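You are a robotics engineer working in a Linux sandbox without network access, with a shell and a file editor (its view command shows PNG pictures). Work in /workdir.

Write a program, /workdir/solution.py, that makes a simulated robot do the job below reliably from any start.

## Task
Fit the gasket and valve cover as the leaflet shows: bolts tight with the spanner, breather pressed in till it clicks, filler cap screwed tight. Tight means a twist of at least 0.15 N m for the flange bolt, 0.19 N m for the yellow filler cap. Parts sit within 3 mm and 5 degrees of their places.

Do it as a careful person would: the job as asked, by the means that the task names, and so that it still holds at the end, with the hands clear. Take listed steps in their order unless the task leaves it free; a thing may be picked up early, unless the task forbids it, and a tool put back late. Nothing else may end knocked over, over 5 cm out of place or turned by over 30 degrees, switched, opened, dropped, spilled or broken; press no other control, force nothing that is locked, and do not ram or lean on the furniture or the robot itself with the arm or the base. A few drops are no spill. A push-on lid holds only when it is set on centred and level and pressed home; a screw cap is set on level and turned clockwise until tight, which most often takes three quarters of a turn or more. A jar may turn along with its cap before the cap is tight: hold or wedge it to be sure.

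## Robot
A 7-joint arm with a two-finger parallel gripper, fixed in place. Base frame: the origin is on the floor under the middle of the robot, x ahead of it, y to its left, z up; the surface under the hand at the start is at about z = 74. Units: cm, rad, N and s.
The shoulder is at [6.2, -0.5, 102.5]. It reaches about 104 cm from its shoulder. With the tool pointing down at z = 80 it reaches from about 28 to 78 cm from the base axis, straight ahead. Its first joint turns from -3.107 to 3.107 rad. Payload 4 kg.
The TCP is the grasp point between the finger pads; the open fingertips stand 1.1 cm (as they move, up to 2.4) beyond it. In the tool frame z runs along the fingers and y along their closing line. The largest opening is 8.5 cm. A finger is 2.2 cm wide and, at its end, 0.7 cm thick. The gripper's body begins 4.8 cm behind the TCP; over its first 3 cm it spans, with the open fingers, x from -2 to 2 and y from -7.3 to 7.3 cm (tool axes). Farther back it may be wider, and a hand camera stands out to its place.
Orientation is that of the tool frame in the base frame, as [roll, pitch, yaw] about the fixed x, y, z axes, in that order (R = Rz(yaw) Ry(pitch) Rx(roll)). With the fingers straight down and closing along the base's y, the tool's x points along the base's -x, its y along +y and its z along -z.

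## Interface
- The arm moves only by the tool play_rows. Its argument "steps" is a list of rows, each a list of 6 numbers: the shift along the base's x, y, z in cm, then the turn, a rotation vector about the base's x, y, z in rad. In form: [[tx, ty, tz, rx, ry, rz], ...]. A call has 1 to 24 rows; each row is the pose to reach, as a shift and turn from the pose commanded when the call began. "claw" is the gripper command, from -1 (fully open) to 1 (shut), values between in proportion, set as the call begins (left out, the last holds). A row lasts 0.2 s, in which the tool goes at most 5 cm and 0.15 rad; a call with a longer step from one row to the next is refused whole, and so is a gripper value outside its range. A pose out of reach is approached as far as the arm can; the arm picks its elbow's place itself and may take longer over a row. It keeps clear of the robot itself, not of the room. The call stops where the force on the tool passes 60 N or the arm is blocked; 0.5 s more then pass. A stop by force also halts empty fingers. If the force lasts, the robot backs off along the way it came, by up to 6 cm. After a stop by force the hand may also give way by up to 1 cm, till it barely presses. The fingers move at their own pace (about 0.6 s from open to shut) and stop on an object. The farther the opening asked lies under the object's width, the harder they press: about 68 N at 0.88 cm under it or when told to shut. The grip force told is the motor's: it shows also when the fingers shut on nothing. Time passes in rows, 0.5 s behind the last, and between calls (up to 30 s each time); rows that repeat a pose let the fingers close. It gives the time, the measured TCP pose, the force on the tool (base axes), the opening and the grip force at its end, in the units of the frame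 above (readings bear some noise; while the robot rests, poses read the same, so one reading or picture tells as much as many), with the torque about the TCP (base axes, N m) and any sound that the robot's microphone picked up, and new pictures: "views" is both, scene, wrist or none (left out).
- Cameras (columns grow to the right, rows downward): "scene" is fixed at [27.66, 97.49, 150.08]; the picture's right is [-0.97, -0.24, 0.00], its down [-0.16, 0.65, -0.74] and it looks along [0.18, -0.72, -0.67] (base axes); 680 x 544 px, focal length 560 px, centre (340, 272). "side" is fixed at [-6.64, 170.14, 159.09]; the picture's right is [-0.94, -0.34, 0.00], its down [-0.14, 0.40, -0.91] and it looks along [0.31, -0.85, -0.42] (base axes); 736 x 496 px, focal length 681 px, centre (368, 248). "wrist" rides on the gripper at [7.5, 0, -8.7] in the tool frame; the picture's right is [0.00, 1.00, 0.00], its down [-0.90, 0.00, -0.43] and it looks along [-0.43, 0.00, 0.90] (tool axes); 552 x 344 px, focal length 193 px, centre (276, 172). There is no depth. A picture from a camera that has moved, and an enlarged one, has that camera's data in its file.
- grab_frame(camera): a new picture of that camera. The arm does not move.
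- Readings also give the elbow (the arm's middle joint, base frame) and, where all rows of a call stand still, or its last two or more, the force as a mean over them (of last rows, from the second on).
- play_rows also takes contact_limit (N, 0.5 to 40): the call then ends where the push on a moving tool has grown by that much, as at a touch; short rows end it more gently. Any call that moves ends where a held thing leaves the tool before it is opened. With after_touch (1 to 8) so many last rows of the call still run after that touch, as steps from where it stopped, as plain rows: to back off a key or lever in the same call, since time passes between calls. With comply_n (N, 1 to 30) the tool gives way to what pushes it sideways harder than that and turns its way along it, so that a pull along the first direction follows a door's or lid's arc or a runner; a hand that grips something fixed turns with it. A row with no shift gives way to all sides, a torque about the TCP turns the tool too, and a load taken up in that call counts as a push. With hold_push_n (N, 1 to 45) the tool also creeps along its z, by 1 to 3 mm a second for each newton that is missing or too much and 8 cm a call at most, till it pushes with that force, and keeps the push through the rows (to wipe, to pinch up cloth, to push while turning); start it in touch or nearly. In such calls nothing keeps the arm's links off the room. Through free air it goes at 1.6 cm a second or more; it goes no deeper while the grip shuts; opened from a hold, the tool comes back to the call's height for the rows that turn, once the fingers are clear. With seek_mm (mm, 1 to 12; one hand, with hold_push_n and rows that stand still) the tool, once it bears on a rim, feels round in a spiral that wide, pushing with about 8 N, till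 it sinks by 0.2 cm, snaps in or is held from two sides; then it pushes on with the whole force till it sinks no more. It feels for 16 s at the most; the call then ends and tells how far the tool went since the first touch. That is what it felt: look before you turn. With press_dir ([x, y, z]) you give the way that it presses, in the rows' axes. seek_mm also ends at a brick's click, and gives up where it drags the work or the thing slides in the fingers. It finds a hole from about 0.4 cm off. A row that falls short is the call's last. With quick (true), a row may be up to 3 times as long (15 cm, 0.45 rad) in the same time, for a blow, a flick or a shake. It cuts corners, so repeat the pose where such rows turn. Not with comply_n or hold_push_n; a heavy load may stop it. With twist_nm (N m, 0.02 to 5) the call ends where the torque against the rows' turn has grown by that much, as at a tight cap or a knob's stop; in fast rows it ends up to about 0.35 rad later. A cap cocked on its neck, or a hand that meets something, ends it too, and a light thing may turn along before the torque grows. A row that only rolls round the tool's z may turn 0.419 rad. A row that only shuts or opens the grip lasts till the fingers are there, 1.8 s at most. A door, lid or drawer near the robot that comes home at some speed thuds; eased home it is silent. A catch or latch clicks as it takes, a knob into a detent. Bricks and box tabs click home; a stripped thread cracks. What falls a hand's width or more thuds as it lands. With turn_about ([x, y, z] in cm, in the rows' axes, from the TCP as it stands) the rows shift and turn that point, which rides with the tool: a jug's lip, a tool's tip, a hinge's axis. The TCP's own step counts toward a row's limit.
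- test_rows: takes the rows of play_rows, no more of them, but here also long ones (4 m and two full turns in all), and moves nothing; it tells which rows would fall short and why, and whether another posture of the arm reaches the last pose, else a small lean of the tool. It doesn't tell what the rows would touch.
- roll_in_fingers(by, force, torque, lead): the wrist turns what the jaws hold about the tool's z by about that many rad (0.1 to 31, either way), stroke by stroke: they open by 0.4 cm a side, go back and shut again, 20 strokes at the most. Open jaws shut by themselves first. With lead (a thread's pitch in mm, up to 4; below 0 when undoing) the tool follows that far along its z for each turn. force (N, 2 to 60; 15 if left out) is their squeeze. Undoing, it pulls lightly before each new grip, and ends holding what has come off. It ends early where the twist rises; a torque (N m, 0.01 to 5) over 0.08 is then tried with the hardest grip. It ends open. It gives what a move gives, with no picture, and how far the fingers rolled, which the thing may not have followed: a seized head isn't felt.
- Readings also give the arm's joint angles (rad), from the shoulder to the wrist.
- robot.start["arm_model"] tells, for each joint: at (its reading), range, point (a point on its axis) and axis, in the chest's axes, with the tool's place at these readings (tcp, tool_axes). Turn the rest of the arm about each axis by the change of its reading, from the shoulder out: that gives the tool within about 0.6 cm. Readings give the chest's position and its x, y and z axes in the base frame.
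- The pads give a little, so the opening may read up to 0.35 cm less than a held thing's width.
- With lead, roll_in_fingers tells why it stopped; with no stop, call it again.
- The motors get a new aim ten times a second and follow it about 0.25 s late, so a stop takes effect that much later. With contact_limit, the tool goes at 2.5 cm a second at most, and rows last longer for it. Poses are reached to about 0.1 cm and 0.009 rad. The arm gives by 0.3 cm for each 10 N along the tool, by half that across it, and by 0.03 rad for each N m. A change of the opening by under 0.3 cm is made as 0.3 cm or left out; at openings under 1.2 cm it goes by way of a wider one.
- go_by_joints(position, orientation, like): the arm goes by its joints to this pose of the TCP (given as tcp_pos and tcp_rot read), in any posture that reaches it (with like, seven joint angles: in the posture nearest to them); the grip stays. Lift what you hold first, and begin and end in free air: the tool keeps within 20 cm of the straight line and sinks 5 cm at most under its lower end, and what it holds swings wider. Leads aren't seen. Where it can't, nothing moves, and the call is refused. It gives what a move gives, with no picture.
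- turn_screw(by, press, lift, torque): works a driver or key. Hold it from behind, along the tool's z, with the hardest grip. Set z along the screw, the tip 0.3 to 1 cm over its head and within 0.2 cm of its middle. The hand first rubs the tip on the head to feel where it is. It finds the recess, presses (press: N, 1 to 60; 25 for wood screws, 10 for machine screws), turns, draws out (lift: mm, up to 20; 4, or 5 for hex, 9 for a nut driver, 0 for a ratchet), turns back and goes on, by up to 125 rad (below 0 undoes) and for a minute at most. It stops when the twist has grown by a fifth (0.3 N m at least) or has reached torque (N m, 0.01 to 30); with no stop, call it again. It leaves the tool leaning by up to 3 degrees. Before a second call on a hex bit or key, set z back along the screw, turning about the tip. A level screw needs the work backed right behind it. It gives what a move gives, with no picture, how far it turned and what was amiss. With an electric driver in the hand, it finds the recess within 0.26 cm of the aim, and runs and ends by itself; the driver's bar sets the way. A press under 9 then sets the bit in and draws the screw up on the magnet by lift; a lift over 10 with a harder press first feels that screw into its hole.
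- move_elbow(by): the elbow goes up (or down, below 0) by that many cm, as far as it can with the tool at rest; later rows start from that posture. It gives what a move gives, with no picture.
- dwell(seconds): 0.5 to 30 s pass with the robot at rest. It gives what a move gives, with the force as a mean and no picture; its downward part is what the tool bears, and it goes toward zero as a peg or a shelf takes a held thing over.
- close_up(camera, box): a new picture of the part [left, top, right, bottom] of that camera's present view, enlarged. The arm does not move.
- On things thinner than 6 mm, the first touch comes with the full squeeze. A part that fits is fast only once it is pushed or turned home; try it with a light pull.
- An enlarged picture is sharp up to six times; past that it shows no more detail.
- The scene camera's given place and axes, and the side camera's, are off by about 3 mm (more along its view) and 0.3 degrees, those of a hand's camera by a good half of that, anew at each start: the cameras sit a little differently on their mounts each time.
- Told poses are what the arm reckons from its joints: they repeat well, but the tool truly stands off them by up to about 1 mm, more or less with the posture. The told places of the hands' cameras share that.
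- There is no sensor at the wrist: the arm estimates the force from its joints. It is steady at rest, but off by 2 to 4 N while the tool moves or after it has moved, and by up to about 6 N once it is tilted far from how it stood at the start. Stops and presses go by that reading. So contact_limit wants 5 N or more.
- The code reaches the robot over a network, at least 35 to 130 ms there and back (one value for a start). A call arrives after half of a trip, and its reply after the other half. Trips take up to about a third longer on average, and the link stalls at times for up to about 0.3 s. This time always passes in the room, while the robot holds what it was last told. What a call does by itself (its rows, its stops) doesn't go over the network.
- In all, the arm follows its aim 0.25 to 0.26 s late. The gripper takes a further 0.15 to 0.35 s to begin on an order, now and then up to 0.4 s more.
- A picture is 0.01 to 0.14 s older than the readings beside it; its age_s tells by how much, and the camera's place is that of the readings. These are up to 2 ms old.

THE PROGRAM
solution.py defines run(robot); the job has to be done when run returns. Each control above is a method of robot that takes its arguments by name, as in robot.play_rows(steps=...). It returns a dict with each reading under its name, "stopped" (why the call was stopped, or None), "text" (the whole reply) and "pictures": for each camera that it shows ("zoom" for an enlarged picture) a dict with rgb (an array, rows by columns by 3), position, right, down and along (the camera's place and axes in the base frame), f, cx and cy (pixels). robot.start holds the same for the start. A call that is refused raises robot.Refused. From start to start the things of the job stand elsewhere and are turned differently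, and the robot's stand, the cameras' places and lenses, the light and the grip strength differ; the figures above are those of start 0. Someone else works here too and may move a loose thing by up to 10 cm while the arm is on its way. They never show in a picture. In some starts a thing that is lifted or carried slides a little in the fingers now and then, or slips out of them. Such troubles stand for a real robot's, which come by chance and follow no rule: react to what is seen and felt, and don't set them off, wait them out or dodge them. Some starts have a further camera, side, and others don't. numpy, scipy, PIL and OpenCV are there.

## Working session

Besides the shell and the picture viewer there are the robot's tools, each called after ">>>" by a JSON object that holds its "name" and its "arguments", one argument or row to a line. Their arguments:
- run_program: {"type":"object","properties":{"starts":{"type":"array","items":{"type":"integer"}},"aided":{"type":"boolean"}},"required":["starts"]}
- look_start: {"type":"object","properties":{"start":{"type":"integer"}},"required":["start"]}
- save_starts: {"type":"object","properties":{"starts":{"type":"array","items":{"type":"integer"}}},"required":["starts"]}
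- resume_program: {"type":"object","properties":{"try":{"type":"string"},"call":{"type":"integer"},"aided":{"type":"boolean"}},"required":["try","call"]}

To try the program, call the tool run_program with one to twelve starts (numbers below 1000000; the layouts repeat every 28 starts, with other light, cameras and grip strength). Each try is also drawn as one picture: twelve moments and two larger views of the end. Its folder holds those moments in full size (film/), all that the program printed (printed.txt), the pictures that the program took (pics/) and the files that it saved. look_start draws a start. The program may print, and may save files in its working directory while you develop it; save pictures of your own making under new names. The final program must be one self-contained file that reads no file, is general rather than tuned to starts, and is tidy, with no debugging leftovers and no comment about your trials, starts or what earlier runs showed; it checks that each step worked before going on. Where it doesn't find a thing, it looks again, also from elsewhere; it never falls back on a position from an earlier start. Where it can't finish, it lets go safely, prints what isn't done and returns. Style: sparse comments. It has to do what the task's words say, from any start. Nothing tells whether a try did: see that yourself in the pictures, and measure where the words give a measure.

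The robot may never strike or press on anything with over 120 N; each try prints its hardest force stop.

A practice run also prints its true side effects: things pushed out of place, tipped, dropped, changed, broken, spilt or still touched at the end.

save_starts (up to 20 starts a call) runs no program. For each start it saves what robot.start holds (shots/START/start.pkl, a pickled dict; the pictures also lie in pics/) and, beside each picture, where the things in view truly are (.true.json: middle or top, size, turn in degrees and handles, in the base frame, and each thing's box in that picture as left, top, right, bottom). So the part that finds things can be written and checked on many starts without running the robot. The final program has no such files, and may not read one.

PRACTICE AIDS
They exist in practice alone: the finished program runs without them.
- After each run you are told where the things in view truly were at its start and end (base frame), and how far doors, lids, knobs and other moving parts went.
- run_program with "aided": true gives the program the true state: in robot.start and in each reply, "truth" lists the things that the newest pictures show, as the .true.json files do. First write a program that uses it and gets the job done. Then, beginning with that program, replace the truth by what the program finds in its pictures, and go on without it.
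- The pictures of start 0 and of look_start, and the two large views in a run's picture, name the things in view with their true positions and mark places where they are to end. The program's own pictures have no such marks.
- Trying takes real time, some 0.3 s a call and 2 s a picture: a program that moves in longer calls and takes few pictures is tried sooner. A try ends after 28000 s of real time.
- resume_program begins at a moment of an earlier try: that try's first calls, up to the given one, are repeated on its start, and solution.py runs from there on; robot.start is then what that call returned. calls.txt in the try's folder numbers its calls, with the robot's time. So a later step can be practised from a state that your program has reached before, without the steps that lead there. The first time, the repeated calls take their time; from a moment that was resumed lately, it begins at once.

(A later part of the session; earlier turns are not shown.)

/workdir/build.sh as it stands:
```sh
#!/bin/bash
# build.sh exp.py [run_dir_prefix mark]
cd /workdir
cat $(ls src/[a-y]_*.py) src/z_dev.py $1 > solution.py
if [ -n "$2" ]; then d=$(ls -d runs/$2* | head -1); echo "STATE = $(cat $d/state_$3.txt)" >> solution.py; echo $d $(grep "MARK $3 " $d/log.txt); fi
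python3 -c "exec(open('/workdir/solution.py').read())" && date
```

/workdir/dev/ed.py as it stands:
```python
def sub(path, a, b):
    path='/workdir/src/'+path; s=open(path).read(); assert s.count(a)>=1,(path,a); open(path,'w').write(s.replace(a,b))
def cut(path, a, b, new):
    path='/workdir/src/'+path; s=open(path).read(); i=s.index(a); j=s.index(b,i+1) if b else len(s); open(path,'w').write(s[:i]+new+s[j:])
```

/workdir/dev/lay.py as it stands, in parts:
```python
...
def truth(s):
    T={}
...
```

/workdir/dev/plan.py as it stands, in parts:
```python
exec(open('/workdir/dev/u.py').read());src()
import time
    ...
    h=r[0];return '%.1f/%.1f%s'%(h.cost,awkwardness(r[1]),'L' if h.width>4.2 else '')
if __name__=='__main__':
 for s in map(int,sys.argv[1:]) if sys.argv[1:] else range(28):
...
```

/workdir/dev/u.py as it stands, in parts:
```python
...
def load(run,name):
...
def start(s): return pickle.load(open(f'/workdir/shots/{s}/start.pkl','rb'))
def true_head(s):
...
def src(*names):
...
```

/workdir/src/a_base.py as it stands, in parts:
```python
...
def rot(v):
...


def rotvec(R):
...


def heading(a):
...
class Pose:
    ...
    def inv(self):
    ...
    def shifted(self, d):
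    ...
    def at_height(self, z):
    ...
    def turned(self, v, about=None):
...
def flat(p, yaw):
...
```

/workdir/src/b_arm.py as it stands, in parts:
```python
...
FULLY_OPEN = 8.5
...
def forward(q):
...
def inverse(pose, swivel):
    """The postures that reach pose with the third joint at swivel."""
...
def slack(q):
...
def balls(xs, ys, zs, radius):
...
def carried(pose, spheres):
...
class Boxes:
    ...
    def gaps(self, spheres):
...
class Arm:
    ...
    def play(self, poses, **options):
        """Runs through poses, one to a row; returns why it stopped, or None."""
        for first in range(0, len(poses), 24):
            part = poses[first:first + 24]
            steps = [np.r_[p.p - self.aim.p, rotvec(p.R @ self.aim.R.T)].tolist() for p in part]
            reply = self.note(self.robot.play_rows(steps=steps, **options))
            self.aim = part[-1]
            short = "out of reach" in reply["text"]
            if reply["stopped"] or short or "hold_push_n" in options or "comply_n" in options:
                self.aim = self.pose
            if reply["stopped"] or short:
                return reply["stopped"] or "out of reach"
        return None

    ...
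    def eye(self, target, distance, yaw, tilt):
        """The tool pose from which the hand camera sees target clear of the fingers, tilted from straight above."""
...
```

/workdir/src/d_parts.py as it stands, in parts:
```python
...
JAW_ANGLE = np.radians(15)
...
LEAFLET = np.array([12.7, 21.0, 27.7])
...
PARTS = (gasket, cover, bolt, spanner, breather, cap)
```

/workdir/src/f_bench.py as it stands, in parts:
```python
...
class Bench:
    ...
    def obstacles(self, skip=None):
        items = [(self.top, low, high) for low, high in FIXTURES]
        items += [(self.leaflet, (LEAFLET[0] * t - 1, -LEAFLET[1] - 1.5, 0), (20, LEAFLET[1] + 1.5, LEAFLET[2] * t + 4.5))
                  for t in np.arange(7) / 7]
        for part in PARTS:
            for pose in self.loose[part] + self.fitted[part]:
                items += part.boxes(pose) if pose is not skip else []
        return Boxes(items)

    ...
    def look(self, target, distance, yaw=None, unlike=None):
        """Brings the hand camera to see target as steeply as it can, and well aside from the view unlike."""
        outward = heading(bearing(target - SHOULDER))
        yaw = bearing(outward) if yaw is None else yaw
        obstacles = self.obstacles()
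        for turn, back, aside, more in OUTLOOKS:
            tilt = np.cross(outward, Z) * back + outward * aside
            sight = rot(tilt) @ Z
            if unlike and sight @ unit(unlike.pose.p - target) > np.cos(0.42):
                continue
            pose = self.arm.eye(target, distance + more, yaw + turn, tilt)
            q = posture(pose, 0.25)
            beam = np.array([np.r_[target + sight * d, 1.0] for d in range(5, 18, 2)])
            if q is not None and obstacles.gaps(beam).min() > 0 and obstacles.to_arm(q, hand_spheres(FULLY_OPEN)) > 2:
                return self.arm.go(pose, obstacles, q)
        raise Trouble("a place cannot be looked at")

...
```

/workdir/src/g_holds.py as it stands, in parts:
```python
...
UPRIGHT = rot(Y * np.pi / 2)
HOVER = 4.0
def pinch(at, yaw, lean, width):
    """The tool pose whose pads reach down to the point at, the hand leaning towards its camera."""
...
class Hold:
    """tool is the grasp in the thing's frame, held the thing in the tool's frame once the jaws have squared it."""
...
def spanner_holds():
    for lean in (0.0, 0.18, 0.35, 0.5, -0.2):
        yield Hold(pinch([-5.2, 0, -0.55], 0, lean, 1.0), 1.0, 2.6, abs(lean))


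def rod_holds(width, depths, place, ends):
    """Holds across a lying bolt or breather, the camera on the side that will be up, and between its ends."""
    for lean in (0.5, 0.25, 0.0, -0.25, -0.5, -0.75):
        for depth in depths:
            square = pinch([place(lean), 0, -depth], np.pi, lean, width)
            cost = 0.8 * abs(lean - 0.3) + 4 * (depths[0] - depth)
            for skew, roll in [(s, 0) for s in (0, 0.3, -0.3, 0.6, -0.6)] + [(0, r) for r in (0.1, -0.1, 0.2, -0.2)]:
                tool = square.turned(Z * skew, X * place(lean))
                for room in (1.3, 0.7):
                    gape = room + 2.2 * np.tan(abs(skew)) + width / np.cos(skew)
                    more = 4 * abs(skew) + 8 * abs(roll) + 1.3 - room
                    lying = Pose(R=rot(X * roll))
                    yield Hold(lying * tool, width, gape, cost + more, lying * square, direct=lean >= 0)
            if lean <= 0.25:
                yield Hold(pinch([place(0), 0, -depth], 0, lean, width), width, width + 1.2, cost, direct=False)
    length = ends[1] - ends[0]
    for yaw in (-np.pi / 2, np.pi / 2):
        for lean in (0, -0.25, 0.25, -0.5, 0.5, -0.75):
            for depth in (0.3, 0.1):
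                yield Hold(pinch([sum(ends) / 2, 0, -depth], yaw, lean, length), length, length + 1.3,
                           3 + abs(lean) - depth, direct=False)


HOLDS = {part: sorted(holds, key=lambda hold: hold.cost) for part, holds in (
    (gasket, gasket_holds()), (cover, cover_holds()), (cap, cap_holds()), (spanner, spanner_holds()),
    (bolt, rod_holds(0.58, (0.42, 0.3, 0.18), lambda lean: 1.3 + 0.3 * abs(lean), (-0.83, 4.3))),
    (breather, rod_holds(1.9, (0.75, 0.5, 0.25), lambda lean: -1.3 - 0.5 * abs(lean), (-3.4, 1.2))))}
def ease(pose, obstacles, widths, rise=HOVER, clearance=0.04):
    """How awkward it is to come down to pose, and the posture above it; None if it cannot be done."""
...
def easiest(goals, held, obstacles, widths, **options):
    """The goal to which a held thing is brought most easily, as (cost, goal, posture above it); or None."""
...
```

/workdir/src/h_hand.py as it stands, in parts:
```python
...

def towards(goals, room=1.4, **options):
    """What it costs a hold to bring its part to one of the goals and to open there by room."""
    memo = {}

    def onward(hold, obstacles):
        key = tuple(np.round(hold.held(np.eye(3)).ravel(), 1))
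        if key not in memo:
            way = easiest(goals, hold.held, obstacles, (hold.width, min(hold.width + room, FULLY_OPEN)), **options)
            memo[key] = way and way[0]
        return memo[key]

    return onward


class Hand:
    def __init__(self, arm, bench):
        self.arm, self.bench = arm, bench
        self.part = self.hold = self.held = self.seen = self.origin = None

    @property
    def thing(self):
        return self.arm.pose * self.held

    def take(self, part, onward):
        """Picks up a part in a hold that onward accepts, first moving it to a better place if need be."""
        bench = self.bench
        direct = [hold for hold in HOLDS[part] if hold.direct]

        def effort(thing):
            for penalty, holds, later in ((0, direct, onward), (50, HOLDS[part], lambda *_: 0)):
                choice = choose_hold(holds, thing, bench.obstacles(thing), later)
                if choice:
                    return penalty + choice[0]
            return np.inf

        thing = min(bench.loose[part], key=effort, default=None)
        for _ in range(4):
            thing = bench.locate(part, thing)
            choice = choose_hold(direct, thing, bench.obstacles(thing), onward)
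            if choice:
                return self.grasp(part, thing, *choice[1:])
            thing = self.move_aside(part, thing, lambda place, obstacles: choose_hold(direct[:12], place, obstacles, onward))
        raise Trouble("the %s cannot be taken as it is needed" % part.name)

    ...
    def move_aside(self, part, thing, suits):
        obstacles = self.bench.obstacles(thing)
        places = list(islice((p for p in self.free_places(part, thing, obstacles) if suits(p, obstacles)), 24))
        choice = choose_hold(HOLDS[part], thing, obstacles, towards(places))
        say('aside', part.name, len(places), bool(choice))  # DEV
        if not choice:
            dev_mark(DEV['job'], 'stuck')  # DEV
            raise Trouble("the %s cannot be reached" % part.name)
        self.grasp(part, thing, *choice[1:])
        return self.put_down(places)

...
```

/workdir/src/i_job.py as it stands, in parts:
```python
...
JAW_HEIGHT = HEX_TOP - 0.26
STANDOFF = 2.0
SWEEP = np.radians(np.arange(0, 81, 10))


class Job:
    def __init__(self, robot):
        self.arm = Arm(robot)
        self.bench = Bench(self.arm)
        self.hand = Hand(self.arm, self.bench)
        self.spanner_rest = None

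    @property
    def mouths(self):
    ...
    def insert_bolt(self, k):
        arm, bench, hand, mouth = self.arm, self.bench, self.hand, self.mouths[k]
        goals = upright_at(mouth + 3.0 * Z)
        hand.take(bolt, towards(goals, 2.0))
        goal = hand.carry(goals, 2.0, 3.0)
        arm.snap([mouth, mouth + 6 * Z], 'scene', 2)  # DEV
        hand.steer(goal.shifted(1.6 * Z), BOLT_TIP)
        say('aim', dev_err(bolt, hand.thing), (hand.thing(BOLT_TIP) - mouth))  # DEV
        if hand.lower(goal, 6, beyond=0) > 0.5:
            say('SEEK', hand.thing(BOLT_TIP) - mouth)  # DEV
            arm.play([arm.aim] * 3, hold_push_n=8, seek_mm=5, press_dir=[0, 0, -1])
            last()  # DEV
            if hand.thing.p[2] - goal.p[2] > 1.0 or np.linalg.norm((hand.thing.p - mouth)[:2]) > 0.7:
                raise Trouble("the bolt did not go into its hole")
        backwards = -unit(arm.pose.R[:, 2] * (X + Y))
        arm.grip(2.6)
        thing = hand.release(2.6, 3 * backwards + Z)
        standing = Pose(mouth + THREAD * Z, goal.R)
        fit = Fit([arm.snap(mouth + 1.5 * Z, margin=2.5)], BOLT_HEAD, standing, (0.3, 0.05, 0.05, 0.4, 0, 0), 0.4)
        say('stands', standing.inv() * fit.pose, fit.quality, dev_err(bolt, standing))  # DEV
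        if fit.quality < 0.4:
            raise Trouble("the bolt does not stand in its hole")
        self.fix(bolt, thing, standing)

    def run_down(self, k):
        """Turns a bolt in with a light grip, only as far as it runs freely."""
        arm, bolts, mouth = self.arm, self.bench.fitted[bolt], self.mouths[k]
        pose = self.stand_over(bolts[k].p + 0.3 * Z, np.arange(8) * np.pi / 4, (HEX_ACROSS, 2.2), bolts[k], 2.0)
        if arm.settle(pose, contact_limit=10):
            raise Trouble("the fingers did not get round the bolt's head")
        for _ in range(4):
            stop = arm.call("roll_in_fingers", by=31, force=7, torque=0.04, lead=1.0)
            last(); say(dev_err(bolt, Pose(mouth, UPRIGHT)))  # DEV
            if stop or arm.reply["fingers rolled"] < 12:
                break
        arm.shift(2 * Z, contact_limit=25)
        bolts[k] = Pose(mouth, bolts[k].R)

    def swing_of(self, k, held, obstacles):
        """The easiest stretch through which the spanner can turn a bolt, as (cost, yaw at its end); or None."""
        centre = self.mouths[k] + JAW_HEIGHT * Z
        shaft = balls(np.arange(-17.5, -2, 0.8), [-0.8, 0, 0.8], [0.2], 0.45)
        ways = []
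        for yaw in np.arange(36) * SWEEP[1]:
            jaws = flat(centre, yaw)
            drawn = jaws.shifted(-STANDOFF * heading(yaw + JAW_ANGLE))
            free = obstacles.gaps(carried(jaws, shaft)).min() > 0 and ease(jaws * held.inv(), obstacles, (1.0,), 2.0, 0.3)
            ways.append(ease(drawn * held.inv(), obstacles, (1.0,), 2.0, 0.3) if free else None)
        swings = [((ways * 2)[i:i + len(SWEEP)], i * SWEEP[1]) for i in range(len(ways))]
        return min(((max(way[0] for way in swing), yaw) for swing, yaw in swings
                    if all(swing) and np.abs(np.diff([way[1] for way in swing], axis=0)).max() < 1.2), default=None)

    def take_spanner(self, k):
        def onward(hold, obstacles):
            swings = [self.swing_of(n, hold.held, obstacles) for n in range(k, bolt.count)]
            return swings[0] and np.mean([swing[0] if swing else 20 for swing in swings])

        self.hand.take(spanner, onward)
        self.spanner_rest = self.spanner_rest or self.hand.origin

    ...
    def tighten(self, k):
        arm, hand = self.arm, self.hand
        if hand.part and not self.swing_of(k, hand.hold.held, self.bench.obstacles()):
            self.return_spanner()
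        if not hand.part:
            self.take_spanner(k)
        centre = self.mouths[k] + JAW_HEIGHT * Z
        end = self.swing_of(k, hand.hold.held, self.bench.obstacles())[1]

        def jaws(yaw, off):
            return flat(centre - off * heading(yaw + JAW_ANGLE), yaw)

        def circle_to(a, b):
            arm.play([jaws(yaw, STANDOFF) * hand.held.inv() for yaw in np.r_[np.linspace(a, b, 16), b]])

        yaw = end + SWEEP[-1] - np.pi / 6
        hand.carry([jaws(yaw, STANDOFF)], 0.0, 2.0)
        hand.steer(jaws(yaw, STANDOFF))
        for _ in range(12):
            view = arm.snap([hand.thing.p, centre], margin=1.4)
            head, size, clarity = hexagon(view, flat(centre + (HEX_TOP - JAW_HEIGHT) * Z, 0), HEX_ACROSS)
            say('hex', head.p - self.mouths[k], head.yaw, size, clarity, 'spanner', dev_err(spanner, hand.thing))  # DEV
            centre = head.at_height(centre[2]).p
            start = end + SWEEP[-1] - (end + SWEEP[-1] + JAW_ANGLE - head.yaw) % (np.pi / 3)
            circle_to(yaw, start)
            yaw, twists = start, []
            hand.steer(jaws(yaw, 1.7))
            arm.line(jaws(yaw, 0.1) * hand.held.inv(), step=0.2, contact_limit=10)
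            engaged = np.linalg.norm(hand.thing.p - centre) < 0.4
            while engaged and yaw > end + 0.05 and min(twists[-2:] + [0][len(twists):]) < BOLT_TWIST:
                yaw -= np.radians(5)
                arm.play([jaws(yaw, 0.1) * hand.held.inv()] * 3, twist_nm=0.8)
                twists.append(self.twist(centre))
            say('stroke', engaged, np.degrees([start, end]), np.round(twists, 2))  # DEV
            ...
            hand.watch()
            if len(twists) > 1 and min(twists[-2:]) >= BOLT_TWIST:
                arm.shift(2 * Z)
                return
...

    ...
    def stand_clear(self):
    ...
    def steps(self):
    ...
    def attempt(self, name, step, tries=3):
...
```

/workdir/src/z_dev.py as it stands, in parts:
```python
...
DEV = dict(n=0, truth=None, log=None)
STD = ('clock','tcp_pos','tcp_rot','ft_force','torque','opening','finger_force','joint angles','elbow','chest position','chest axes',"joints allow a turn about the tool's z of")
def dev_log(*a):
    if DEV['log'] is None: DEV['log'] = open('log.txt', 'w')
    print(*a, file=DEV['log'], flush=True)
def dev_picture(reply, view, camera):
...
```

```bash
cd /workdir && sed -i "s/^    print(\*a, file=DEV\['log'\], flush=True)/    builtins.print(*a, file=DEV['log'], flush=True)/" src/z_dev.py && cat > dev/mock.py <<'E'
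# kinematic mock with perfect sight: tests logic and planning.  usage: mock.py layouts...
exec(open('/workdir/dev/u.py').read());src()
import time,types,traceback
VERB='-v' in sys.argv
DEV={}
def say(*a):
    if VERB or a[0] in('aside','rake'): OUT.append(' '.join(str(np.round(x,2)) if isinstance(x,(float,np.ndarray)) else str(x) for x in a if not isinstance(x,Pose)))
def last(*a): pass
dev_mark=dev_picture=last
def dev_err(*a): return ''
tru=dev_err
def dev_trouble(n,t): OUT.append('TROUBLE %s: %s'%(n,t))
class Fit:
    def __init__(s,views,shape,guess,*a,**k):
        s.pose=Pose(guess.p,guess.R);s.quality=1.;s.score=1
        s.edges=[types.SimpleNamespace(view=v,misses=lambda p:np.zeros(3),scale=1,weight=np.ones(50)) for v in views]
def hexagon(view,frame,*a,**k): return frame*flat([0,0,0],np.random.rand()),1.,2.
class Mock:
    class Refused(Exception): pass
    def __init__(s,n):
        s.start=start(n);s.q=np.array(s.start['joint angles']);s.pose=forward(s.q)[2];s.open=8.5;s.n=0;s.t=0;s.flips=0
    def rep(s,stop=None,text='',**k):
        s.n+=1
        return dict(tcp_pos=s.pose.p,tcp_rot=Rotation.from_matrix(s.pose.R).as_euler('xyz'),opening=s.open,ft_force=[0,0,0],torque=[0,0,1.],finger_force=0,stopped=stop,text=text+' heard: snap',**{'joint angles':s.q},**k)
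    def play_rows(s,steps,claw=None,**k):
        base=prev=s.job.arm.aim;assert 0<len(steps)<=24
        for r in steps:
            p=base.turned(r[3:]).shifted(r[:3]);v=rotvec(prev.R.T@p.R)
            assert np.linalg.norm(p.p-prev.p)<=5 and np.linalg.norm(v)<=(.419 if np.abs(v[:2]).max()<1e-3 else .15),'row too long'
            opts=[o for d in (0,-.01,.01,-.03,.03,-.08,.08,-.2,.2) for o in inverse(p,s.q[2]+d) if slack(o)>-.04]
            q=min(opts,key=lambda o:np.linalg.norm(o-s.q),default=None)
            if q is None or np.abs(q-s.q).max()>1.5: OUT.append('SHORT');return s.rep(text='out of reach')
            s.q,s.pose,prev=q,p,p;s.t+=.2
        if claw is not None:
            s.open=(1-claw)/2*8.5
            f=sys._getframe(3)
            if f.f_code.co_name=='grasp' and s.open<f.f_locals['hold'].width: s.open=f.f_locals['hold'].width
            elif s.open==0 and 'cap' in f.f_code.co_name: s.open=1.2
        return s.rep('torque' if 'hold_push_n' in k and 'twist_nm' in k and np.random.rand()<.4 else None)
    def go_by_joints(s,position,orientation,like):
        s.t+=np.abs(s.q-like).max()*3+.7;s.q=np.array(like);s.pose=Pose(position,Rotation.from_euler('xyz',orientation).as_matrix());return s.rep()
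    def roll_in_fingers(s,**k): return s.rep('the twist rose',**{'fingers rolled':5})
def layout(n):
    f='/workdir/dev/layouts/%d.pkl'%n
    if os.path.exists(f):
        d=pickle.load(open(f,'rb'));return Pose(*d['leaflet']),{p:[Pose(*x) for x in d[p.name]] for p in PARTS}
    top=true_head(n).at_height(74);L={p:[] for p in PARTS};L[spanner]=[top*flat([-17.5,-34.3,1.8],-np.pi/2)]
    for t in truth(n):
        k=t['name'].split()[-1];c=np.array(t['centre']);y=np.radians(t['yaw']);p=dict(cover=cover,cap=cap,gasket=gasket,valve=breather,bolt=bolt).get(k)
        if p: L[p].append(flat(c*[1,1,0],y+np.pi/2*p.large)*Pose(-p.shape.middle*X)*p.rest)
    return top*Pose(19*X),L
def make(n):
    r=Mock(n);j=r.job=Job(r);b=j.bench;b.head=true_head(n);b.leaflet,b.loose=layout(n);DEV['job']=j
    j.arm.snap=lambda *a,**k:types.SimpleNamespace(pose=j.arm.pose*j.arm.mount,tool=j.arm.pose)
    return j
_print=print
def print(*a): pass
if __name__=='__main__':
  for n in [int(a) for a in sys.argv[1:] if a[0]!='-'] or range(28):
    OUT=[];t=time.time();j=make(n);res='ok'
    try:
        for name,step in j.steps()[2:]:
            t1=time.time()
            if not j.attempt(name,step,1): res='FAIL';break
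            if time.time()-t1>12: OUT.append('slow %s %.0f'%(name,time.time()-t1))
        j.stand_clear()
    except Exception: res='CRASH '+traceback.format_exc(-2)
    _print(n,res,'calls %d sim %.0f cpu %.0f'%(j.arm.robot.n,j.arm.robot.t,time.time()-t),('\n' if VERB else ' | ').join(OUT),flush=True)
E
./build.sh exp/none.py; export OMP_NUM_THREADS=1 OPENBLAS_NUM_THREADS=1; python3 dev/mock.py 16 25 & python3 dev/mock.py 12 1; wait
```

```text
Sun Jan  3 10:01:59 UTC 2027
12 FAIL calls 33 sim 68 cpu 1 TROUBLE lay the cover: a place cannot be looked at
16 FAIL calls 37 sim 71 cpu 1 TROUBLE lay the cover: a place cannot be looked at
25 FAIL calls 34 sim 74 cpu 1 TROUBLE lay the cover: a place cannot be looked at
1 FAIL calls 48 sim 98 cpu 4 aside cover 24 True | TROUBLE lay the cover: a place cannot be looked at
```

```bash
cd /workdir && sed -i 's/for d in range(5, 18, 2)\]/for d in range(7, 18, 2)]/' src/f_bench.py; cat > dev/mk.sh <<'E'
#!/bin/bash
export OMP_NUM_THREADS=1 OPENBLAS_NUM_THREADS=1
L=${@:-$(seq 0 27)}
echo $L | tr ' ' '\n' | xargs -P2 -n1 python3 /workdir/dev/mock.py | sort -n -s -k1,1
E
chmod +x dev/mk.sh; dev/mk.sh
```

```text
0 FAIL calls 229 sim 383 cpu 12 TROUBLE tighten bolt 1: a bolt did not come tight
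1 FAIL calls 265 sim 454 cpu 20 aside cover 24 True | aside bolt 24 True | TROUBLE tighten bolt 1: a bolt did not come tight
2 FAIL calls 246 sim 436 cpu 15 aside bolt 24 True | TROUBLE tighten bolt 1: a bolt did not come tight
3 FAIL calls 274 sim 459 cpu 24 aside cover 24 True | aside bolt 24 True | TROUBLE tighten bolt 1: a bolt did not come tight
4 FAIL calls 252 sim 430 cpu 16 aside bolt 24 True | TROUBLE tighten bolt 1: a bolt did not come tight
5 FAIL calls 228 sim 381 cpu 12 TROUBLE tighten bolt 1: a bolt did not come tight
6 FAIL calls 155 sim 274 cpu 18 aside bolt 24 True | aside bolt 24 True | aside bolt 24 False | TROUBLE insert bolt 4: the bolt cannot be reached
7 FAIL calls 225 sim 389 cpu 11 TROUBLE tighten bolt 1: a bolt did not come tight
8 FAIL calls 252 sim 432 cpu 16 aside bolt 24 True | TROUBLE tighten bolt 1: a bolt did not come tight
9 FAIL calls 149 sim 251 cpu 14 aside bolt 24 True | aside bolt 24 False | TROUBLE insert bolt 4: the bolt cannot be reached
10 FAIL calls 269 sim 449 cpu 17 aside cover 24 True | aside bolt 24 True | TROUBLE tighten bolt 1: a bolt did not come tight
11 FAIL calls 247 sim 431 cpu 16 aside bolt 24 True | TROUBLE tighten bolt 1: a bolt did not come tight
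12 FAIL calls 253 sim 430 cpu 13 aside bolt 24 True | TROUBLE tighten bolt 1: a bolt did not come tight
13 FAIL calls 122 sim 228 cpu 10 aside bolt 24 False | TROUBLE insert bolt 4: the bolt cannot be reached
14 FAIL calls 155 sim 287 cpu 13 aside bolt 24 True | aside bolt 24 True | aside bolt 24 False | TROUBLE insert bolt 4: the bolt cannot be reached
15 FAIL calls 227 sim 393 cpu 8 TROUBLE tighten bolt 1: a bolt did not come tight
16 FAIL calls 245 sim 421 cpu 12 aside bolt 24 True | TROUBLE tighten bolt 1: a bolt did not come tight
17 FAIL calls 139 sim 249 cpu 12 aside bolt 24 True | aside bolt 24 False | TROUBLE insert bolt 4: the bolt cannot be reached
18 FAIL calls 251 sim 413 cpu 8 aside bolt 24 True | TROUBLE tighten bolt 1: a bolt did not come tight
19 FAIL calls 126 sim 214 cpu 8 aside bolt 24 False | TROUBLE insert bolt 4: the bolt cannot be reached
20 FAIL calls 246 sim 416 cpu 12 aside bolt 24 True | TROUBLE tighten bolt 1: a bolt did not come tight
21 FAIL calls 255 sim 401 cpu 16 aside bolt 24 True | TROUBLE tighten bolt 1: a bolt did not come tight
22 FAIL calls 285 sim 506 cpu 15 aside bolt 24 True | aside bolt 24 True | aside bolt 24 True | TROUBLE tighten bolt 1: a bolt did not come tight
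23 FAIL calls 230 sim 386 cpu 8 TROUBLE tighten bolt 1: a bolt did not come tight
24 FAIL calls 243 sim 393 cpu 10 aside bolt 24 True | TROUBLE tighten bolt 1: a bolt did not come tight
25 FAIL calls 240 sim 427 cpu 14 aside bolt 24 True | TROUBLE tighten bolt 1: a bolt did not come tight
26 FAIL calls 245 sim 436 cpu 18 aside bolt 24 True | TROUBLE tighten bolt 1: a bolt did not come tight
27 FAIL calls 266 sim 470 cpu 20 aside bolt 24 True | aside bolt 24 True | TROUBLE tighten bolt 1: a bolt did not come tight/workdir/src/f_bench.py:50: UserWarning: Gimbal lock detected. Setting third angle to zero since it is not possible to uniquely determine all angles.
  self.arm.go(goal, self.obstacles(), q, load)
/workdir/src/b_arm.py:186: UserWarning: Gimbal lock detected. Setting third angle to zero since it is not possible to uniquely determine all angles.
  reply = self.note(getattr(self.robot, name)(**arguments))
/workdir/src/b_arm.py:195: UserWarning: Gimbal lock detected. Setting third angle to zero since it is not possible to uniquely determine all angles.
  reply = self.note(self.robot.play_rows(steps=steps, **options))
/workdir/src/f_bench.py:50: UserWarning: Gimbal lock detected. Setting third angle to zero since it is not possible to uniquely determine all angles.
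  self.arm.go(goal, self.obstacles(), q, load)
/workdir/src/b_arm.py:186: UserWarning: Gimbal lock detected. Setting third angle to zero since it is not possible to uniquely determine all angles.
  reply = self.note(getattr(self.robot, name)(**arguments))
/workdir/src/b_arm.py:195: UserWarning: Gimbal lock detected. Setting third angle to zero since it is not possible to uniquely determine all angles.
  reply = self.note(self.robot.play_rows(steps=steps, **options))
/workdir/src/f_bench.py:50: UserWarning: Gimbal lock detected. Setting third angle to zero since it is not possible to uniquely determine all angles.
  self.arm.go(goal, self.obstacles(), q, load)
/workdir/src/b_arm.py:186: UserWarning: Gimbal lock detected. Setting third angle to zero since it is not possible to uniquely determine all angles.
  reply = self.note(getattr(self.robot, name)(**arguments))
/workdir/src/b_arm.py:195: UserWarning: Gimbal lock detected. Setting third angle to zero since it is not possible to uniquely determine all angles.
  reply = self.note(self.robot.play_rows(steps=steps, **options))
/workdir/src/f_bench.py:50: UserWarning: Gimbal lock detected. Setting third angle to zero since it is not possible to uniquely determine all angles.
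  self.arm.go(goal, self.obstacles(), q, load)
/workdir/src/b_arm.py:186: UserWarning: Gimbal lock detected. Setting third angle to zero since it is not possible to uniquely determine all angles.
  reply = self.note(getattr(self.robot, name)(**arguments))
/workdir/src/b_arm.py:195: UserWarning: Gimbal lock detected. Setting third angle to zero since it is not possible to uniquely determine all angles.
  reply = self.note(self.robot.play_rows(steps=steps, **options))
/workdir/src/f_bench.py:50: UserWarning: Gimbal lock detected. Setting third angle to zero since it is not possible to uniquely determine all angles.
  self.arm.go(goal, self.obstacles(), q, load)
/workdir/src/b_arm.py:186: UserWarning: Gimbal lock detected. Setting third angle to zero since it is not possible to uniquely determine all angles.
  reply = self.note(getattr(self.robot, name)(**arguments))
/workdir/src/b_arm.py:195: UserWarning: Gimbal lock detected. Setting third angle to zero since it is not possible to uniquely determine all angles.
  reply = self.note(self.robot.play_rows(steps=steps, **options))
/workdir/src/f_bench.py:50: UserWarning: Gimbal lock detected. Setting third angle to zero since it is not possible to uniquely determine all angles.
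  self.arm.go(goal, self.obstacles(), q, load)
/workdir/src/b_arm.py:186: UserWarning: Gimbal lock detected. Setting third angle to zero since it is not possible to uniquely determine all angles.
  reply = self.note(getattr(self.robot, name)(**arguments))
/workdir/src/b_arm.py:195: UserWarning: Gimbal lock detected. Setting third angle to zero since it is not possible to uniquely determine all angles.
  reply = self.note(self.robot.play_rows(steps=steps, **options))
/workdir/src/f_bench.py:50: UserWarning: Gimbal lock detected. Setting third angle to zero since it is not possible to uniquely determine all angles.
  self.arm.go(goal, self.obstacles(), q, load)
/workdir/src/b_arm.py:186: UserWarning: Gimbal lock detected. Setting third angle to zero since it is not possible to uniquely determine all angles.
  reply = self.note(getattr(self.robot, name)(**arguments))
/workdir/src/b_arm.py:195: UserWarning: Gimbal lock detected. Setting third angle to zero since it is not possible to uniquely determine all angles.
  reply = self.note(self.robot.play_rows(steps=steps, **options))
/workdir/src/f_bench.py:50: UserWarning: Gimbal lock detected. Setting third angle to zero since it is not possible to uniquely determine all angles.
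  self.arm.go(goal, self.obstacles(), q, load)
/workdir/src/b_arm.py:186: UserWarning: Gimbal lock detected. Setting third angle to zero since it is not possible to uniquely determine all angles.
  reply = self.note(getattr(self.robot, name)(**arguments))
/workdir/src/b_arm.py:195: UserWarning: Gimbal lock detected. Setting third angle to zero since it is not possible to uniquely determine all angles.
  reply = self.note(self.robot.play_rows(steps=steps, **options))
/workdir/src/f_bench.py:50: UserWarning: Gimbal lock detected. Setting third angle to zero since it is not possible to uniquely determine all angles.
  self.arm.go(goal, self.obstacles(), q, load)
/workdir/src/b_arm.py:186: UserWarning: Gimbal lock detected. Setting third angle to zero since it is not possible to uniquely determine all angles.
  reply = self.note(getattr(self.robot, name)(**arguments))
/workdir/src/b_arm.py:195: UserWarning: Gimbal lock detected. Setting third angle to zero since it is not possible to uniquely determine all angles.
  reply = self.note(self.robot.play_rows(steps=steps, **options))
/workdir/src/f_bench.py:50: UserWarning: Gimbal lock detected. Setting third angle to zero since it is not possible to uniquely determine all angles.
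  self.arm.go(goal, self.obstacles(), q, load)
/workdir/src/b_arm.py:186: UserWarning: Gimbal lock detected. Setting third angle to zero since it is not possible to uniquely determine all angles.
  reply = self.note(getattr(self.robot, name)(**arguments))
/workdir/src/b_arm.py:195: UserWarning: Gimbal lock detected. Setting third angle to zero since it is not possible to uniquely determine all angles.
  reply = self.note(self.robot.play_rows(steps=steps, **options))
/workdir/src/f_bench.py:50: UserWarning: Gimbal lock detected. Setting third angle to zero since it is not possible to uniquely determine all angles.
  self.arm.go(goal, self.obstacles(), q, load)
/workdir/src/b_arm.py:186: UserWarning: Gimbal lock detected. Setting third angle to zero since it is not possible to uniquely determine all angles.
  reply = self.note(getattr(self.robot, name)(**arguments))
/workdir/src/b_arm.py:195: UserWarning: Gimbal lock detected. Setting third angle to zero since it is not possible to uniquely determine all angles.
  reply = self.note(self.robot.play_rows(steps=steps, **options))
/workdir/src/f_bench.py:50: UserWarning: Gimbal lock detected. Setting third angle to zero since it is not possible to uniquely determine all angles.
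  self.arm.go(goal, self.obstacles(), q, load)
/workdir/src/b_arm.py:186: UserWarning: Gimbal lock detected. Setting third angle to zero since it is not possible to uniquely determine all angles.
  reply = self.note(getattr(self.robot, name)(**arguments))
/workdir/src/b_arm.py:195: UserWarning: Gimbal lock detected. Setting third angle to zero since it is not possible to uniquely determine all angles.
  reply = self.note(self.robot.play_rows(steps=steps, **options))
/workdir/src/f_bench.py:50: UserWarning: Gimbal lock detected. Setting third angle to zero since it is not possible to uniquely determine all angles.
  self.arm.go(goal, self.obstacles(), q, load)
/workdir/src/b_arm.py:186: UserWarning: Gimbal lock detected. Setting third angle to zero since it is not possible to uniquely determine all angles.
  reply = self.note(getattr(self.robot, name)(**arguments))
/workdir/src/b_arm.py:195: UserWarning: Gimbal lock detected. Setting third angle to zero since it is not possible to uniquely determine all angles.
  reply = self.note(self.robot.play_rows(steps=steps, **options))
/workdir/src/f_bench.py:50: UserWarning: Gimbal lock detected. Setting third angle to zero since it is not possible to uniquely determine all angles.
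  self.arm.go(goal, self.obstacles(), q, load)
/workdir/src/b_arm.py:186: UserWarning: Gimbal lock detected. Setting third angle to zero since it is not possible to uniquely determine all angles.
  reply = self.note(getattr(self.robot, name)(**arguments))
/workdir/src/b_arm.py:195: UserWarning: Gimbal lock detected. Setting third angle to zero since it is not possible to uniquely determine all angles.
  reply = self.note(self.robot.play_rows(steps=steps, **options))
/workdir/src/f_bench.py:50: UserWarning: Gimbal lock detected. Setting third angle to zero since it is not possible to uniquely determine all angles.
  self.arm.go(goal, self.obstacles(), q, load)
/workdir/src/b_arm.py:186: UserWarning: Gimbal lock detected. Setting third angle to zero since it is not possible to uniquely determine all angles.
  reply = self.note(getattr(self.robot, name)(**arguments))
/workdir/src/b_arm.py:195: UserWarning: Gimbal lock detected. Setting third angle to zero since it is not possible to uniquely determine all angles.
  reply = self.note(self.robot.play_rows(steps=steps, **options))
/workdir/src/f_bench.py:50: UserWarning: Gimbal lock detected. Setting third angle to zero since it is not possible to uniquely determine all angles.
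  self.arm.go(goal, self.obstacles(), q, load)
/workdir/src/b_arm.py:186: UserWarning: Gimbal lock detected. Setting third angle to zero since it is not possible to uniquely determine all angles.
  reply = self.note(getattr(self.robot, name)(**arguments))
/workdir/src/b_arm.py:195: UserWarning: Gimbal lock detected. Setting third angle to zero since it is not possible to uniquely determine all angles.
  reply = self.note(self.robot.play_rows(steps=steps, **options))
/workdir/src/f_bench.py:50: UserWarning: Gimbal lock detected. Setting third angle to zero since it is not possible to uniquely determine all angles.
  self.arm.go(goal, self.obstacles(), q, load)
/workdir/src/b_arm.py:186: UserWarning: Gimbal lock detected. Setting third angle to zero since it is not possible to uniquely determine all angles.
  reply = self.note(getattr(self.robot, name)(**arguments))
/workdir/src/b_arm.py:195: UserWarning: Gimbal lock detected. Setting third angle to zero since it is not possible to uniquely determine all angles.
  reply = self.note(self.robot.play_rows(steps=steps, **options))
/workdir/src/f_bench.py:50: UserWarning: Gimbal lock detected. Setting third angle to zero since it is not possible to uniquely determine all angles.
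  self.arm.go(goal, self.obstacles(), q, load)
/workdir/src/b_arm.py:186: UserWarning: Gimbal lock detected. Setting third angle to zero since it is not possible to uniquely determine all angles.
  reply = self.note(getattr(self.robot, name)(**arguments))
/workdir/src/b_arm.py:195: UserWarning: Gimbal lock detected. Setting third angle to zero since it is not possible to uniquely determine all angles.
  reply = self.note(self.robot.play_rows(steps=steps, **options))
```

```bash
cd /workdir && python3 - <<'E'
exec(open('/workdir/dev/ed.py').read())
sub('g_holds.py','for lean in (0.5, 0.25, 0.0, -0.25','for lean in (0.5, 0.25, 0.05, -0.25')
sub('i_job.py','yaw, twists = start, []','yaw, twists = start, [0.0]')
sub('i_job.py','min(twists[-2:] + [0][len(twists):])','min(twists[-2:])')
sub('i_job.py','len(twists) > 1 and min','min')
E
sed -i 's/| sort -n -s -k1,1/2>\&1 | sort -n -s -k1,1 | cut -c1-260 | head -40/' dev/mk.sh; dev/mk.sh | grep -v "cannot be reached" | sed 's/aside [a-z]* 24 True/A/g'; ./build.sh exp/none.py
```

```text
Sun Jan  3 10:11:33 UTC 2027
```

```bash
cd /workdir && python3 dev/mock.py 16 2>&1 | tail -5; cat dev/mk.sh; dev/mk.sh 16 9 | head
```

```text
16 FAIL calls 195 sim 358 cpu 29 aside bolt 24 True | aside spanner 0 False | TROUBLE tighten bolt 2: the spanner cannot be reached
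#!/bin/bash
export OMP_NUM_THREADS=1 OPENBLAS_NUM_THREADS=1
L=${@:-$(seq 0 27)}
echo $L | tr ' ' '\n' | xargs -P2 -n1 python3 /workdir/dev/mock.py 2>&1 | sort -n -s -k1,1 | cut -c1-260 | head -40
9 FAIL calls 150 sim 253 cpu 14 aside bolt 24 True | aside bolt 24 False | TROUBLE insert bolt 4: the bolt cannot be reached
16 FAIL calls 195 sim 356 cpu 29 aside bolt 24 True | aside spanner 0 False | TROUBLE tighten bolt 2: the spanner cannot be reached
```

```bash
cd /workdir && python3 - <<'E'
exec(open('/workdir/dev/ed.py').read())
cut('f_bench.py','        items += [(self.leaflet, (LEAFLET[0]','        for part in PARTS:','''        sheet = self.leaflet * Pose(R=rot(Y * np.arctan2(LEAFLET[0], LEAFLET[2])))
        items.append((sheet, (-1.2, -LEAFLET[1] - 1.2, 0), (14, LEAFLET[1] + 1.2, np.hypot(*LEAFLET[::2]) + 1)))
''')
sub('g_holds.py','pinch([-5.2, 0, -0.55]','pinch([-5.2, 0, -0.48]')
sub('i_job.py','np.arange(0, 81, 10))\n','''np.arange(0, 71, 10))


def jaws_at(centre, yaw, off):
    """The spanner with its jaws drawn off a bolt's centre, the shaft rising a little."""
    along = heading(yaw + JAW_ANGLE)
    return flat(centre - off * along, yaw).turned(np.cross(Z, along) * 0.06)
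''')
cut('i_job.py','        shaft = balls(','        swings = [','''        shaft = balls(np.arange(-17.4, -2, 0.8), [-0.8, -0.15, 0.5], [0.2], 0.45)
        ways = []
        for yaw in np.arange(36) * SWEEP[1]:
            on, off = (jaws_at(centre, yaw, d) for d in (0, STANDOFF))
            free = obstacles.gaps(carried(on, shaft)).min() > 0 and ease(on * held.inv(), obstacles, (1.0,), 2.0, 0.25)
            ways.append(ease(off * held.inv(), obstacles, (1.0,), 2.0, 0.25) if free else None)
''')
cut('i_job.py','        def jaws(yaw, off):','        def circle_to','')
sub('i_job.py','self.bench.obstacles())[1]\n','self.bench.obstacles())[1]\n        jaws = partial(jaws_at, centre)\n')
cut('h_hand.py','def towards(','class Hand','''def towards(goals, room=1.4, rise=HOVER):
    """What it costs a hold to bring its part to one of the goals and to open there by room."""
    def onward(hold, obstacles):
        way = easiest(goals, hold.held, obstacles, (hold.width, min(hold.width + room, FULLY_OPEN)), rise=rise)
        return way and way[0]

    return onward


def remembered(onward):
    memo = {}

    def cost(hold, obstacles):
        key = tuple(np.round(hold.held(np.eye(3)).ravel(), 1))
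        if key not in memo:
            memo[key] = onward(hold, obstacles)
        return memo[key]

    return cost


''')
sub('h_hand.py','''        bench = self.bench
        direct''','''        bench, onward = self.bench, remembered(onward)
        direct''')
sub('h_hand.py','obstacles, towards(places))','obstacles, remembered(towards(places)))')
E
cat > /tmp/a.py <<'E'
import sys;L=sys.argv[1:];sys.argv=sys.argv[:1]
exec(open('/workdir/dev/mock.py').read().split("if __name__")[0])
LF={0:(19.1,-4.5,-13),3:(21.2,-10.8,5),4:(12.8,-10.1,6),5:(13.5,-4.5,-11),9:(22,-7,-3),16:(20.5,10.2,-6),20:(12.8,-10.8,-9),19:(17.7,-8.7,6),22:(17.7,-10.1,-2),27:(15.6,-5.2,3),12:(17.7,-3.1,17),13:(17.7,-10.8,17),6:(19,4,6)}
for n in LF:
    j=make(n);b=j.bench;b.leaflet=b.top*flat([*LF[n][:2],0],np.radians(LF[n][2]));b.loose={p:[] for p in PARTS};b.fitted[cover]=[b.head.shifted(.3*Z)];b.fitted[bolt]=[Pose(m,UPRIGHT) for m in j.mouths];o=b.obstacles()
    _print(n,' | '.join(' '.join('%.1f@%d'%(s[0],np.degrees(s[1])) if s else '--' for s in [j.swing_of(k,h.held,o) for k in range(4)]) for h in HOLDS[spanner]))
E
python3 /tmp/a.py 2>&1 | tail -14
```

```text
0 0.0@339 0.0@20 0.0@320 0.1@80 | 0.0@350 0.0@20 0.0@330 0.0@80 | 0.0@0 0.0@20 0.0@339 -- | 0.0@350 0.1@70 0.0@330 0.1@90 | 0.1@270 0.1@200 0.1@280 0.1@100
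3 0.0@339 0.0@20 0.0@330 -- | 0.0@350 0.5@100 0.0@339 -- | 0.0@0 0.0@20 0.0@350 -- | 0.1@239 0.3@110 0.0@330 -- | 0.1@230 0.1@210 0.1@70 --
4 0.0@330 0.0@20 0.0@310 -- | 0.0@339 0.0@20 0.0@320 -- | 0.0@350 0.0@20 0.0@330 -- | 0.0@339 0.1@50 0.0@320 -- | 0.1@270 1.2@50 0.1@0 --
5 0.0@339 0.0@20 0.0@320 -- | 0.0@350 0.5@40 0.0@330 -- | 0.0@0 0.0@20 0.0@339 -- | 0.1@230 -- 0.0@330 -- | 0.1@220 -- 0.1@59 --
9 0.0@330 -- 0.0@320 -- | 0.0@339 -- 0.0@330 -- | 0.0@350 -- 0.0@339 -- | 0.1@230 -- 0.1@50 -- | 0.1@220 0.6@190 0.1@70 --
16 0.0@330 0.0@20 0.0@300 0.0@80 | 0.0@339 0.0@20 0.0@320 0.0@80 | 0.0@350 0.0@20 0.0@330 0.0@80 | 0.0@339 0.1@20 0.0@320 0.1@80 | 0.0@339 0.1@50 0.0@320 0.1@80
20 0.0@350 0.0@20 0.0@330 -- | 0.0@0 0.0@20 0.0@339 0.6@220 | 0.0@10 0.0@20 0.0@350 -- | 0.0@0 0.3@40 0.0@339 0.3@220 | 0.1@270 -- 0.0@339 0.1@220
19 0.0@320 -- 0.0@310 -- | 0.0@330 -- 0.0@320 -- | 0.0@339 -- 0.0@330 -- | 0.1@220 -- 0.1@40 -- | 0.1@210 -- 0.1@59 --
22 0.0@320 -- 0.0@310 -- | 0.0@330 -- 0.0@320 -- | 0.0@339 -- 0.0@330 -- | 0.1@220 -- 0.1@40 -- | 0.1@210 -- 0.1@59 --
27 0.0@330 0.0@20 0.0@310 -- | 0.0@339 0.0@20 0.0@320 -- | 0.0@350 0.0@20 0.0@10 -- | 0.0@350 0.1@20 0.0@320 -- | 0.0@350 0.1@59 0.0@320 --
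12 0.0@339 0.0@20 0.0@320 0.1@80 | 0.0@350 0.0@20 0.0@330 0.0@80 | 0.0@0 0.0@20 0.0@339 -- | 0.0@350 0.1@70 0.0@330 0.1@80 | 0.1@270 0.1@80 0.1@280 1.3@80
13 0.0@339 0.0@20 0.0@320 0.3@220 | 0.0@350 0.0@20 0.0@330 0.2@220 | 0.0@0 0.0@20 0.0@339 -- | 0.0@350 0.1@40 0.0@330 0.1@220 | 0.1@290 0.1@70 0.0@330 0.1@220
6 0.0@0 0.0@100 0.0@339 0.0@80 | 0.0@10 0.0@20 0.0@350 0.0@80 | 0.0@20 0.0@20 0.0@29 0.1@80 | 0.0@10 0.1@50 0.0@350 0.1@90 | 0.1@280 0.1@80 0.0@350 0.3@220
```

```bash
cd /workdir && python3 - <<'E'
exec(open('/workdir/dev/ed.py').read())
cut('i_job.py','def jaws_at','class Job','''def jaws_at(centre, slope, yaw, off):
    """The spanner with its jaws drawn off a bolt's centre, the shaft rising by slope."""
    along = heading(yaw + JAW_ANGLE)
    return flat(centre - off * along, yaw).turned(np.cross(Z, along) * slope, centre)


''')
cut('i_job.py','    def swing_of','    def take_spanner','''    def swing_of(self, k, held, obstacles):
        """The easiest stretch through which the spanner can turn a bolt, as (cost, slope, last yaw); or None."""
        centre = self.mouths[k] + JAW_HEIGHT * Z
        shaft = balls(np.arange(-15.5, -1.9, 0.5), [-0.4, 0.4], [0], 0.38)
        for slope in (0.06, 0.13, 0.22):
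            ways = []
            for yaw in np.arange(36) * SWEEP[1]:
                way = True
                for jaws in (jaws_at(centre, slope, yaw, off) for off in (0, STANDOFF)):
                    way = (way and obstacles.gaps(carried(jaws, shaft)).min() > 0
                           and ease(jaws * held.inv(), obstacles, (1.0,), 2.0, 0.25))
                ways.append(way)
            swings = [((ways * 2)[i:i + len(SWEEP)], i * SWEEP[1]) for i in range(len(ways))]
            swings = [(max(way[0] for way in swing) + 5 * slope, slope, yaw) for swing, yaw in swings
                      if all(swing) and np.abs(np.diff([way[1] for way in swing], axis=0)).max() < 1.2]
            if swings:
                return min(swings)
        return None

''')
sub('i_job.py','''        end = self.swing_of(k, hand.hold.held, self.bench.obstacles())[1]
        jaws = partial(jaws_at, centre)''','''        _, slope, end = self.swing_of(k, hand.hold.held, self.bench.obstacles())
        jaws = partial(jaws_at, centre, slope)''')
sub('i_job.py','centre = head.at_height(centre[2]).p','centre[:2] = head.p[:2]')
cut('g_holds.py','    for lean in (0.0, 0.18','def rod_holds','''    for x, lean in ((-5.2, 0.0), (-5.2, 0.3), (-6.0, -0.2), (-7.4, -0.35), (-7.4, -0.55)):
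        yield Hold(pinch([x, 0, -0.48], 0, lean, 0.9), 0.9, 2.6, abs(lean))


''')
E
python3 /tmp/a.py 2>&1 | tail -14; python3 dev/pv.py 14_16 1-6 -c 3
```

```text
0 0.3@3 0.3@3 0.3@3 1.1@3 | 0.3@3 0.3@3 0.3@3 1.1@12 | 0.3@3 0.4@3 0.3@3 0.4@3 | 0.4@3 0.4@3 0.4@3 1.1@12 | 0.4@3 0.4@3 0.4@3 1.4@12
3 0.3@3 0.3@3 0.3@3 -- | 0.3@3 0.3@3 0.3@3 -- | 0.4@3 0.6@3 0.3@3 1.8@12 | 0.3@3 0.3@3 0.4@3 -- | 0.4@3 0.4@3 0.4@3 --
4 0.3@3 0.3@3 0.3@3 1.1@12 | 0.3@3 0.3@3 0.3@3 1.1@12 | 0.3@3 0.4@3 0.3@3 1.3@12 | 0.4@3 0.4@3 0.4@3 1.1@12 | 0.5@3 0.4@3 0.4@3 1.2@12
5 0.3@3 0.3@3 0.3@3 -- | 0.3@3 0.3@3 0.3@3 -- | 0.4@3 -- 0.3@3 -- | 0.3@3 0.3@3 0.4@3 -- | 0.4@3 0.4@3 0.4@3 --
9 0.3@3 -- 0.3@3 -- | 0.3@3 1.0@3 0.3@3 -- | 0.4@3 2.4@7 0.4@3 -- | 0.3@3 0.5@3 0.4@3 -- | 0.4@3 0.4@3 0.4@3 --
16 0.3@3 0.3@3 0.3@3 0.3@3 | 0.3@3 0.3@3 0.3@3 0.8@3 | 0.3@3 0.4@3 0.3@3 0.4@3 | 0.4@3 0.4@3 0.4@3 1.1@12 | 0.4@3 0.4@3 0.4@3 1.2@12
20 0.3@3 0.3@3 0.3@3 1.4@7 | 0.3@3 0.3@3 0.3@3 1.2@12 | 0.3@3 0.4@3 0.3@3 0.6@3 | 0.4@3 0.4@3 0.4@3 1.7@12 | 0.4@3 0.5@3 0.4@3 --
19 0.3@3 -- 0.3@3 -- | 0.3@3 2.2@12 0.3@3 -- | 0.4@3 -- 0.4@3 -- | 0.4@3 2.0@12 0.4@3 -- | 0.4@3 2.3@12 0.4@3 --
22 0.3@3 -- 0.3@3 -- | 0.3@3 2.2@12 0.3@3 -- | 0.4@3 -- 0.4@3 1.6@12 | 0.4@3 2.0@12 0.4@3 -- | 0.4@3 2.3@12 0.4@3 --
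27 0.3@3 0.3@3 0.3@3 0.7@7 | 0.3@3 0.3@3 0.3@3 0.7@7 | 0.3@3 0.4@3 0.3@3 0.7@7 | 0.4@3 0.4@3 0.4@3 1.1@12 | 0.4@3 0.4@3 0.4@3 1.2@12
12 0.3@3 0.3@3 0.3@3 0.7@7 | 0.3@3 0.3@3 0.3@3 1.1@12 | 0.3@3 0.4@3 0.3@3 0.8@7 | 0.4@3 0.4@3 0.4@3 1.1@12 | 0.4@3 0.4@3 0.4@3 1.4@12
13 0.3@3 0.3@3 0.3@3 0.6@3 | 0.3@3 0.3@3 0.3@3 0.7@7 | 0.3@3 0.4@3 0.3@3 0.4@3 | 0.4@3 0.4@3 0.4@3 1.1@12 | 0.4@3 0.4@3 0.4@3 1.2@12
6 0.3@3 0.3@3 0.3@3 0.7@7 | 0.3@3 0.3@3 0.3@3 0.7@7 | 0.3@3 0.3@3 0.3@3 0.8@3 | 0.4@3 0.4@3 0.4@3 1.1@12 | 0.4@3 0.4@3 0.4@3 2.1@12
```

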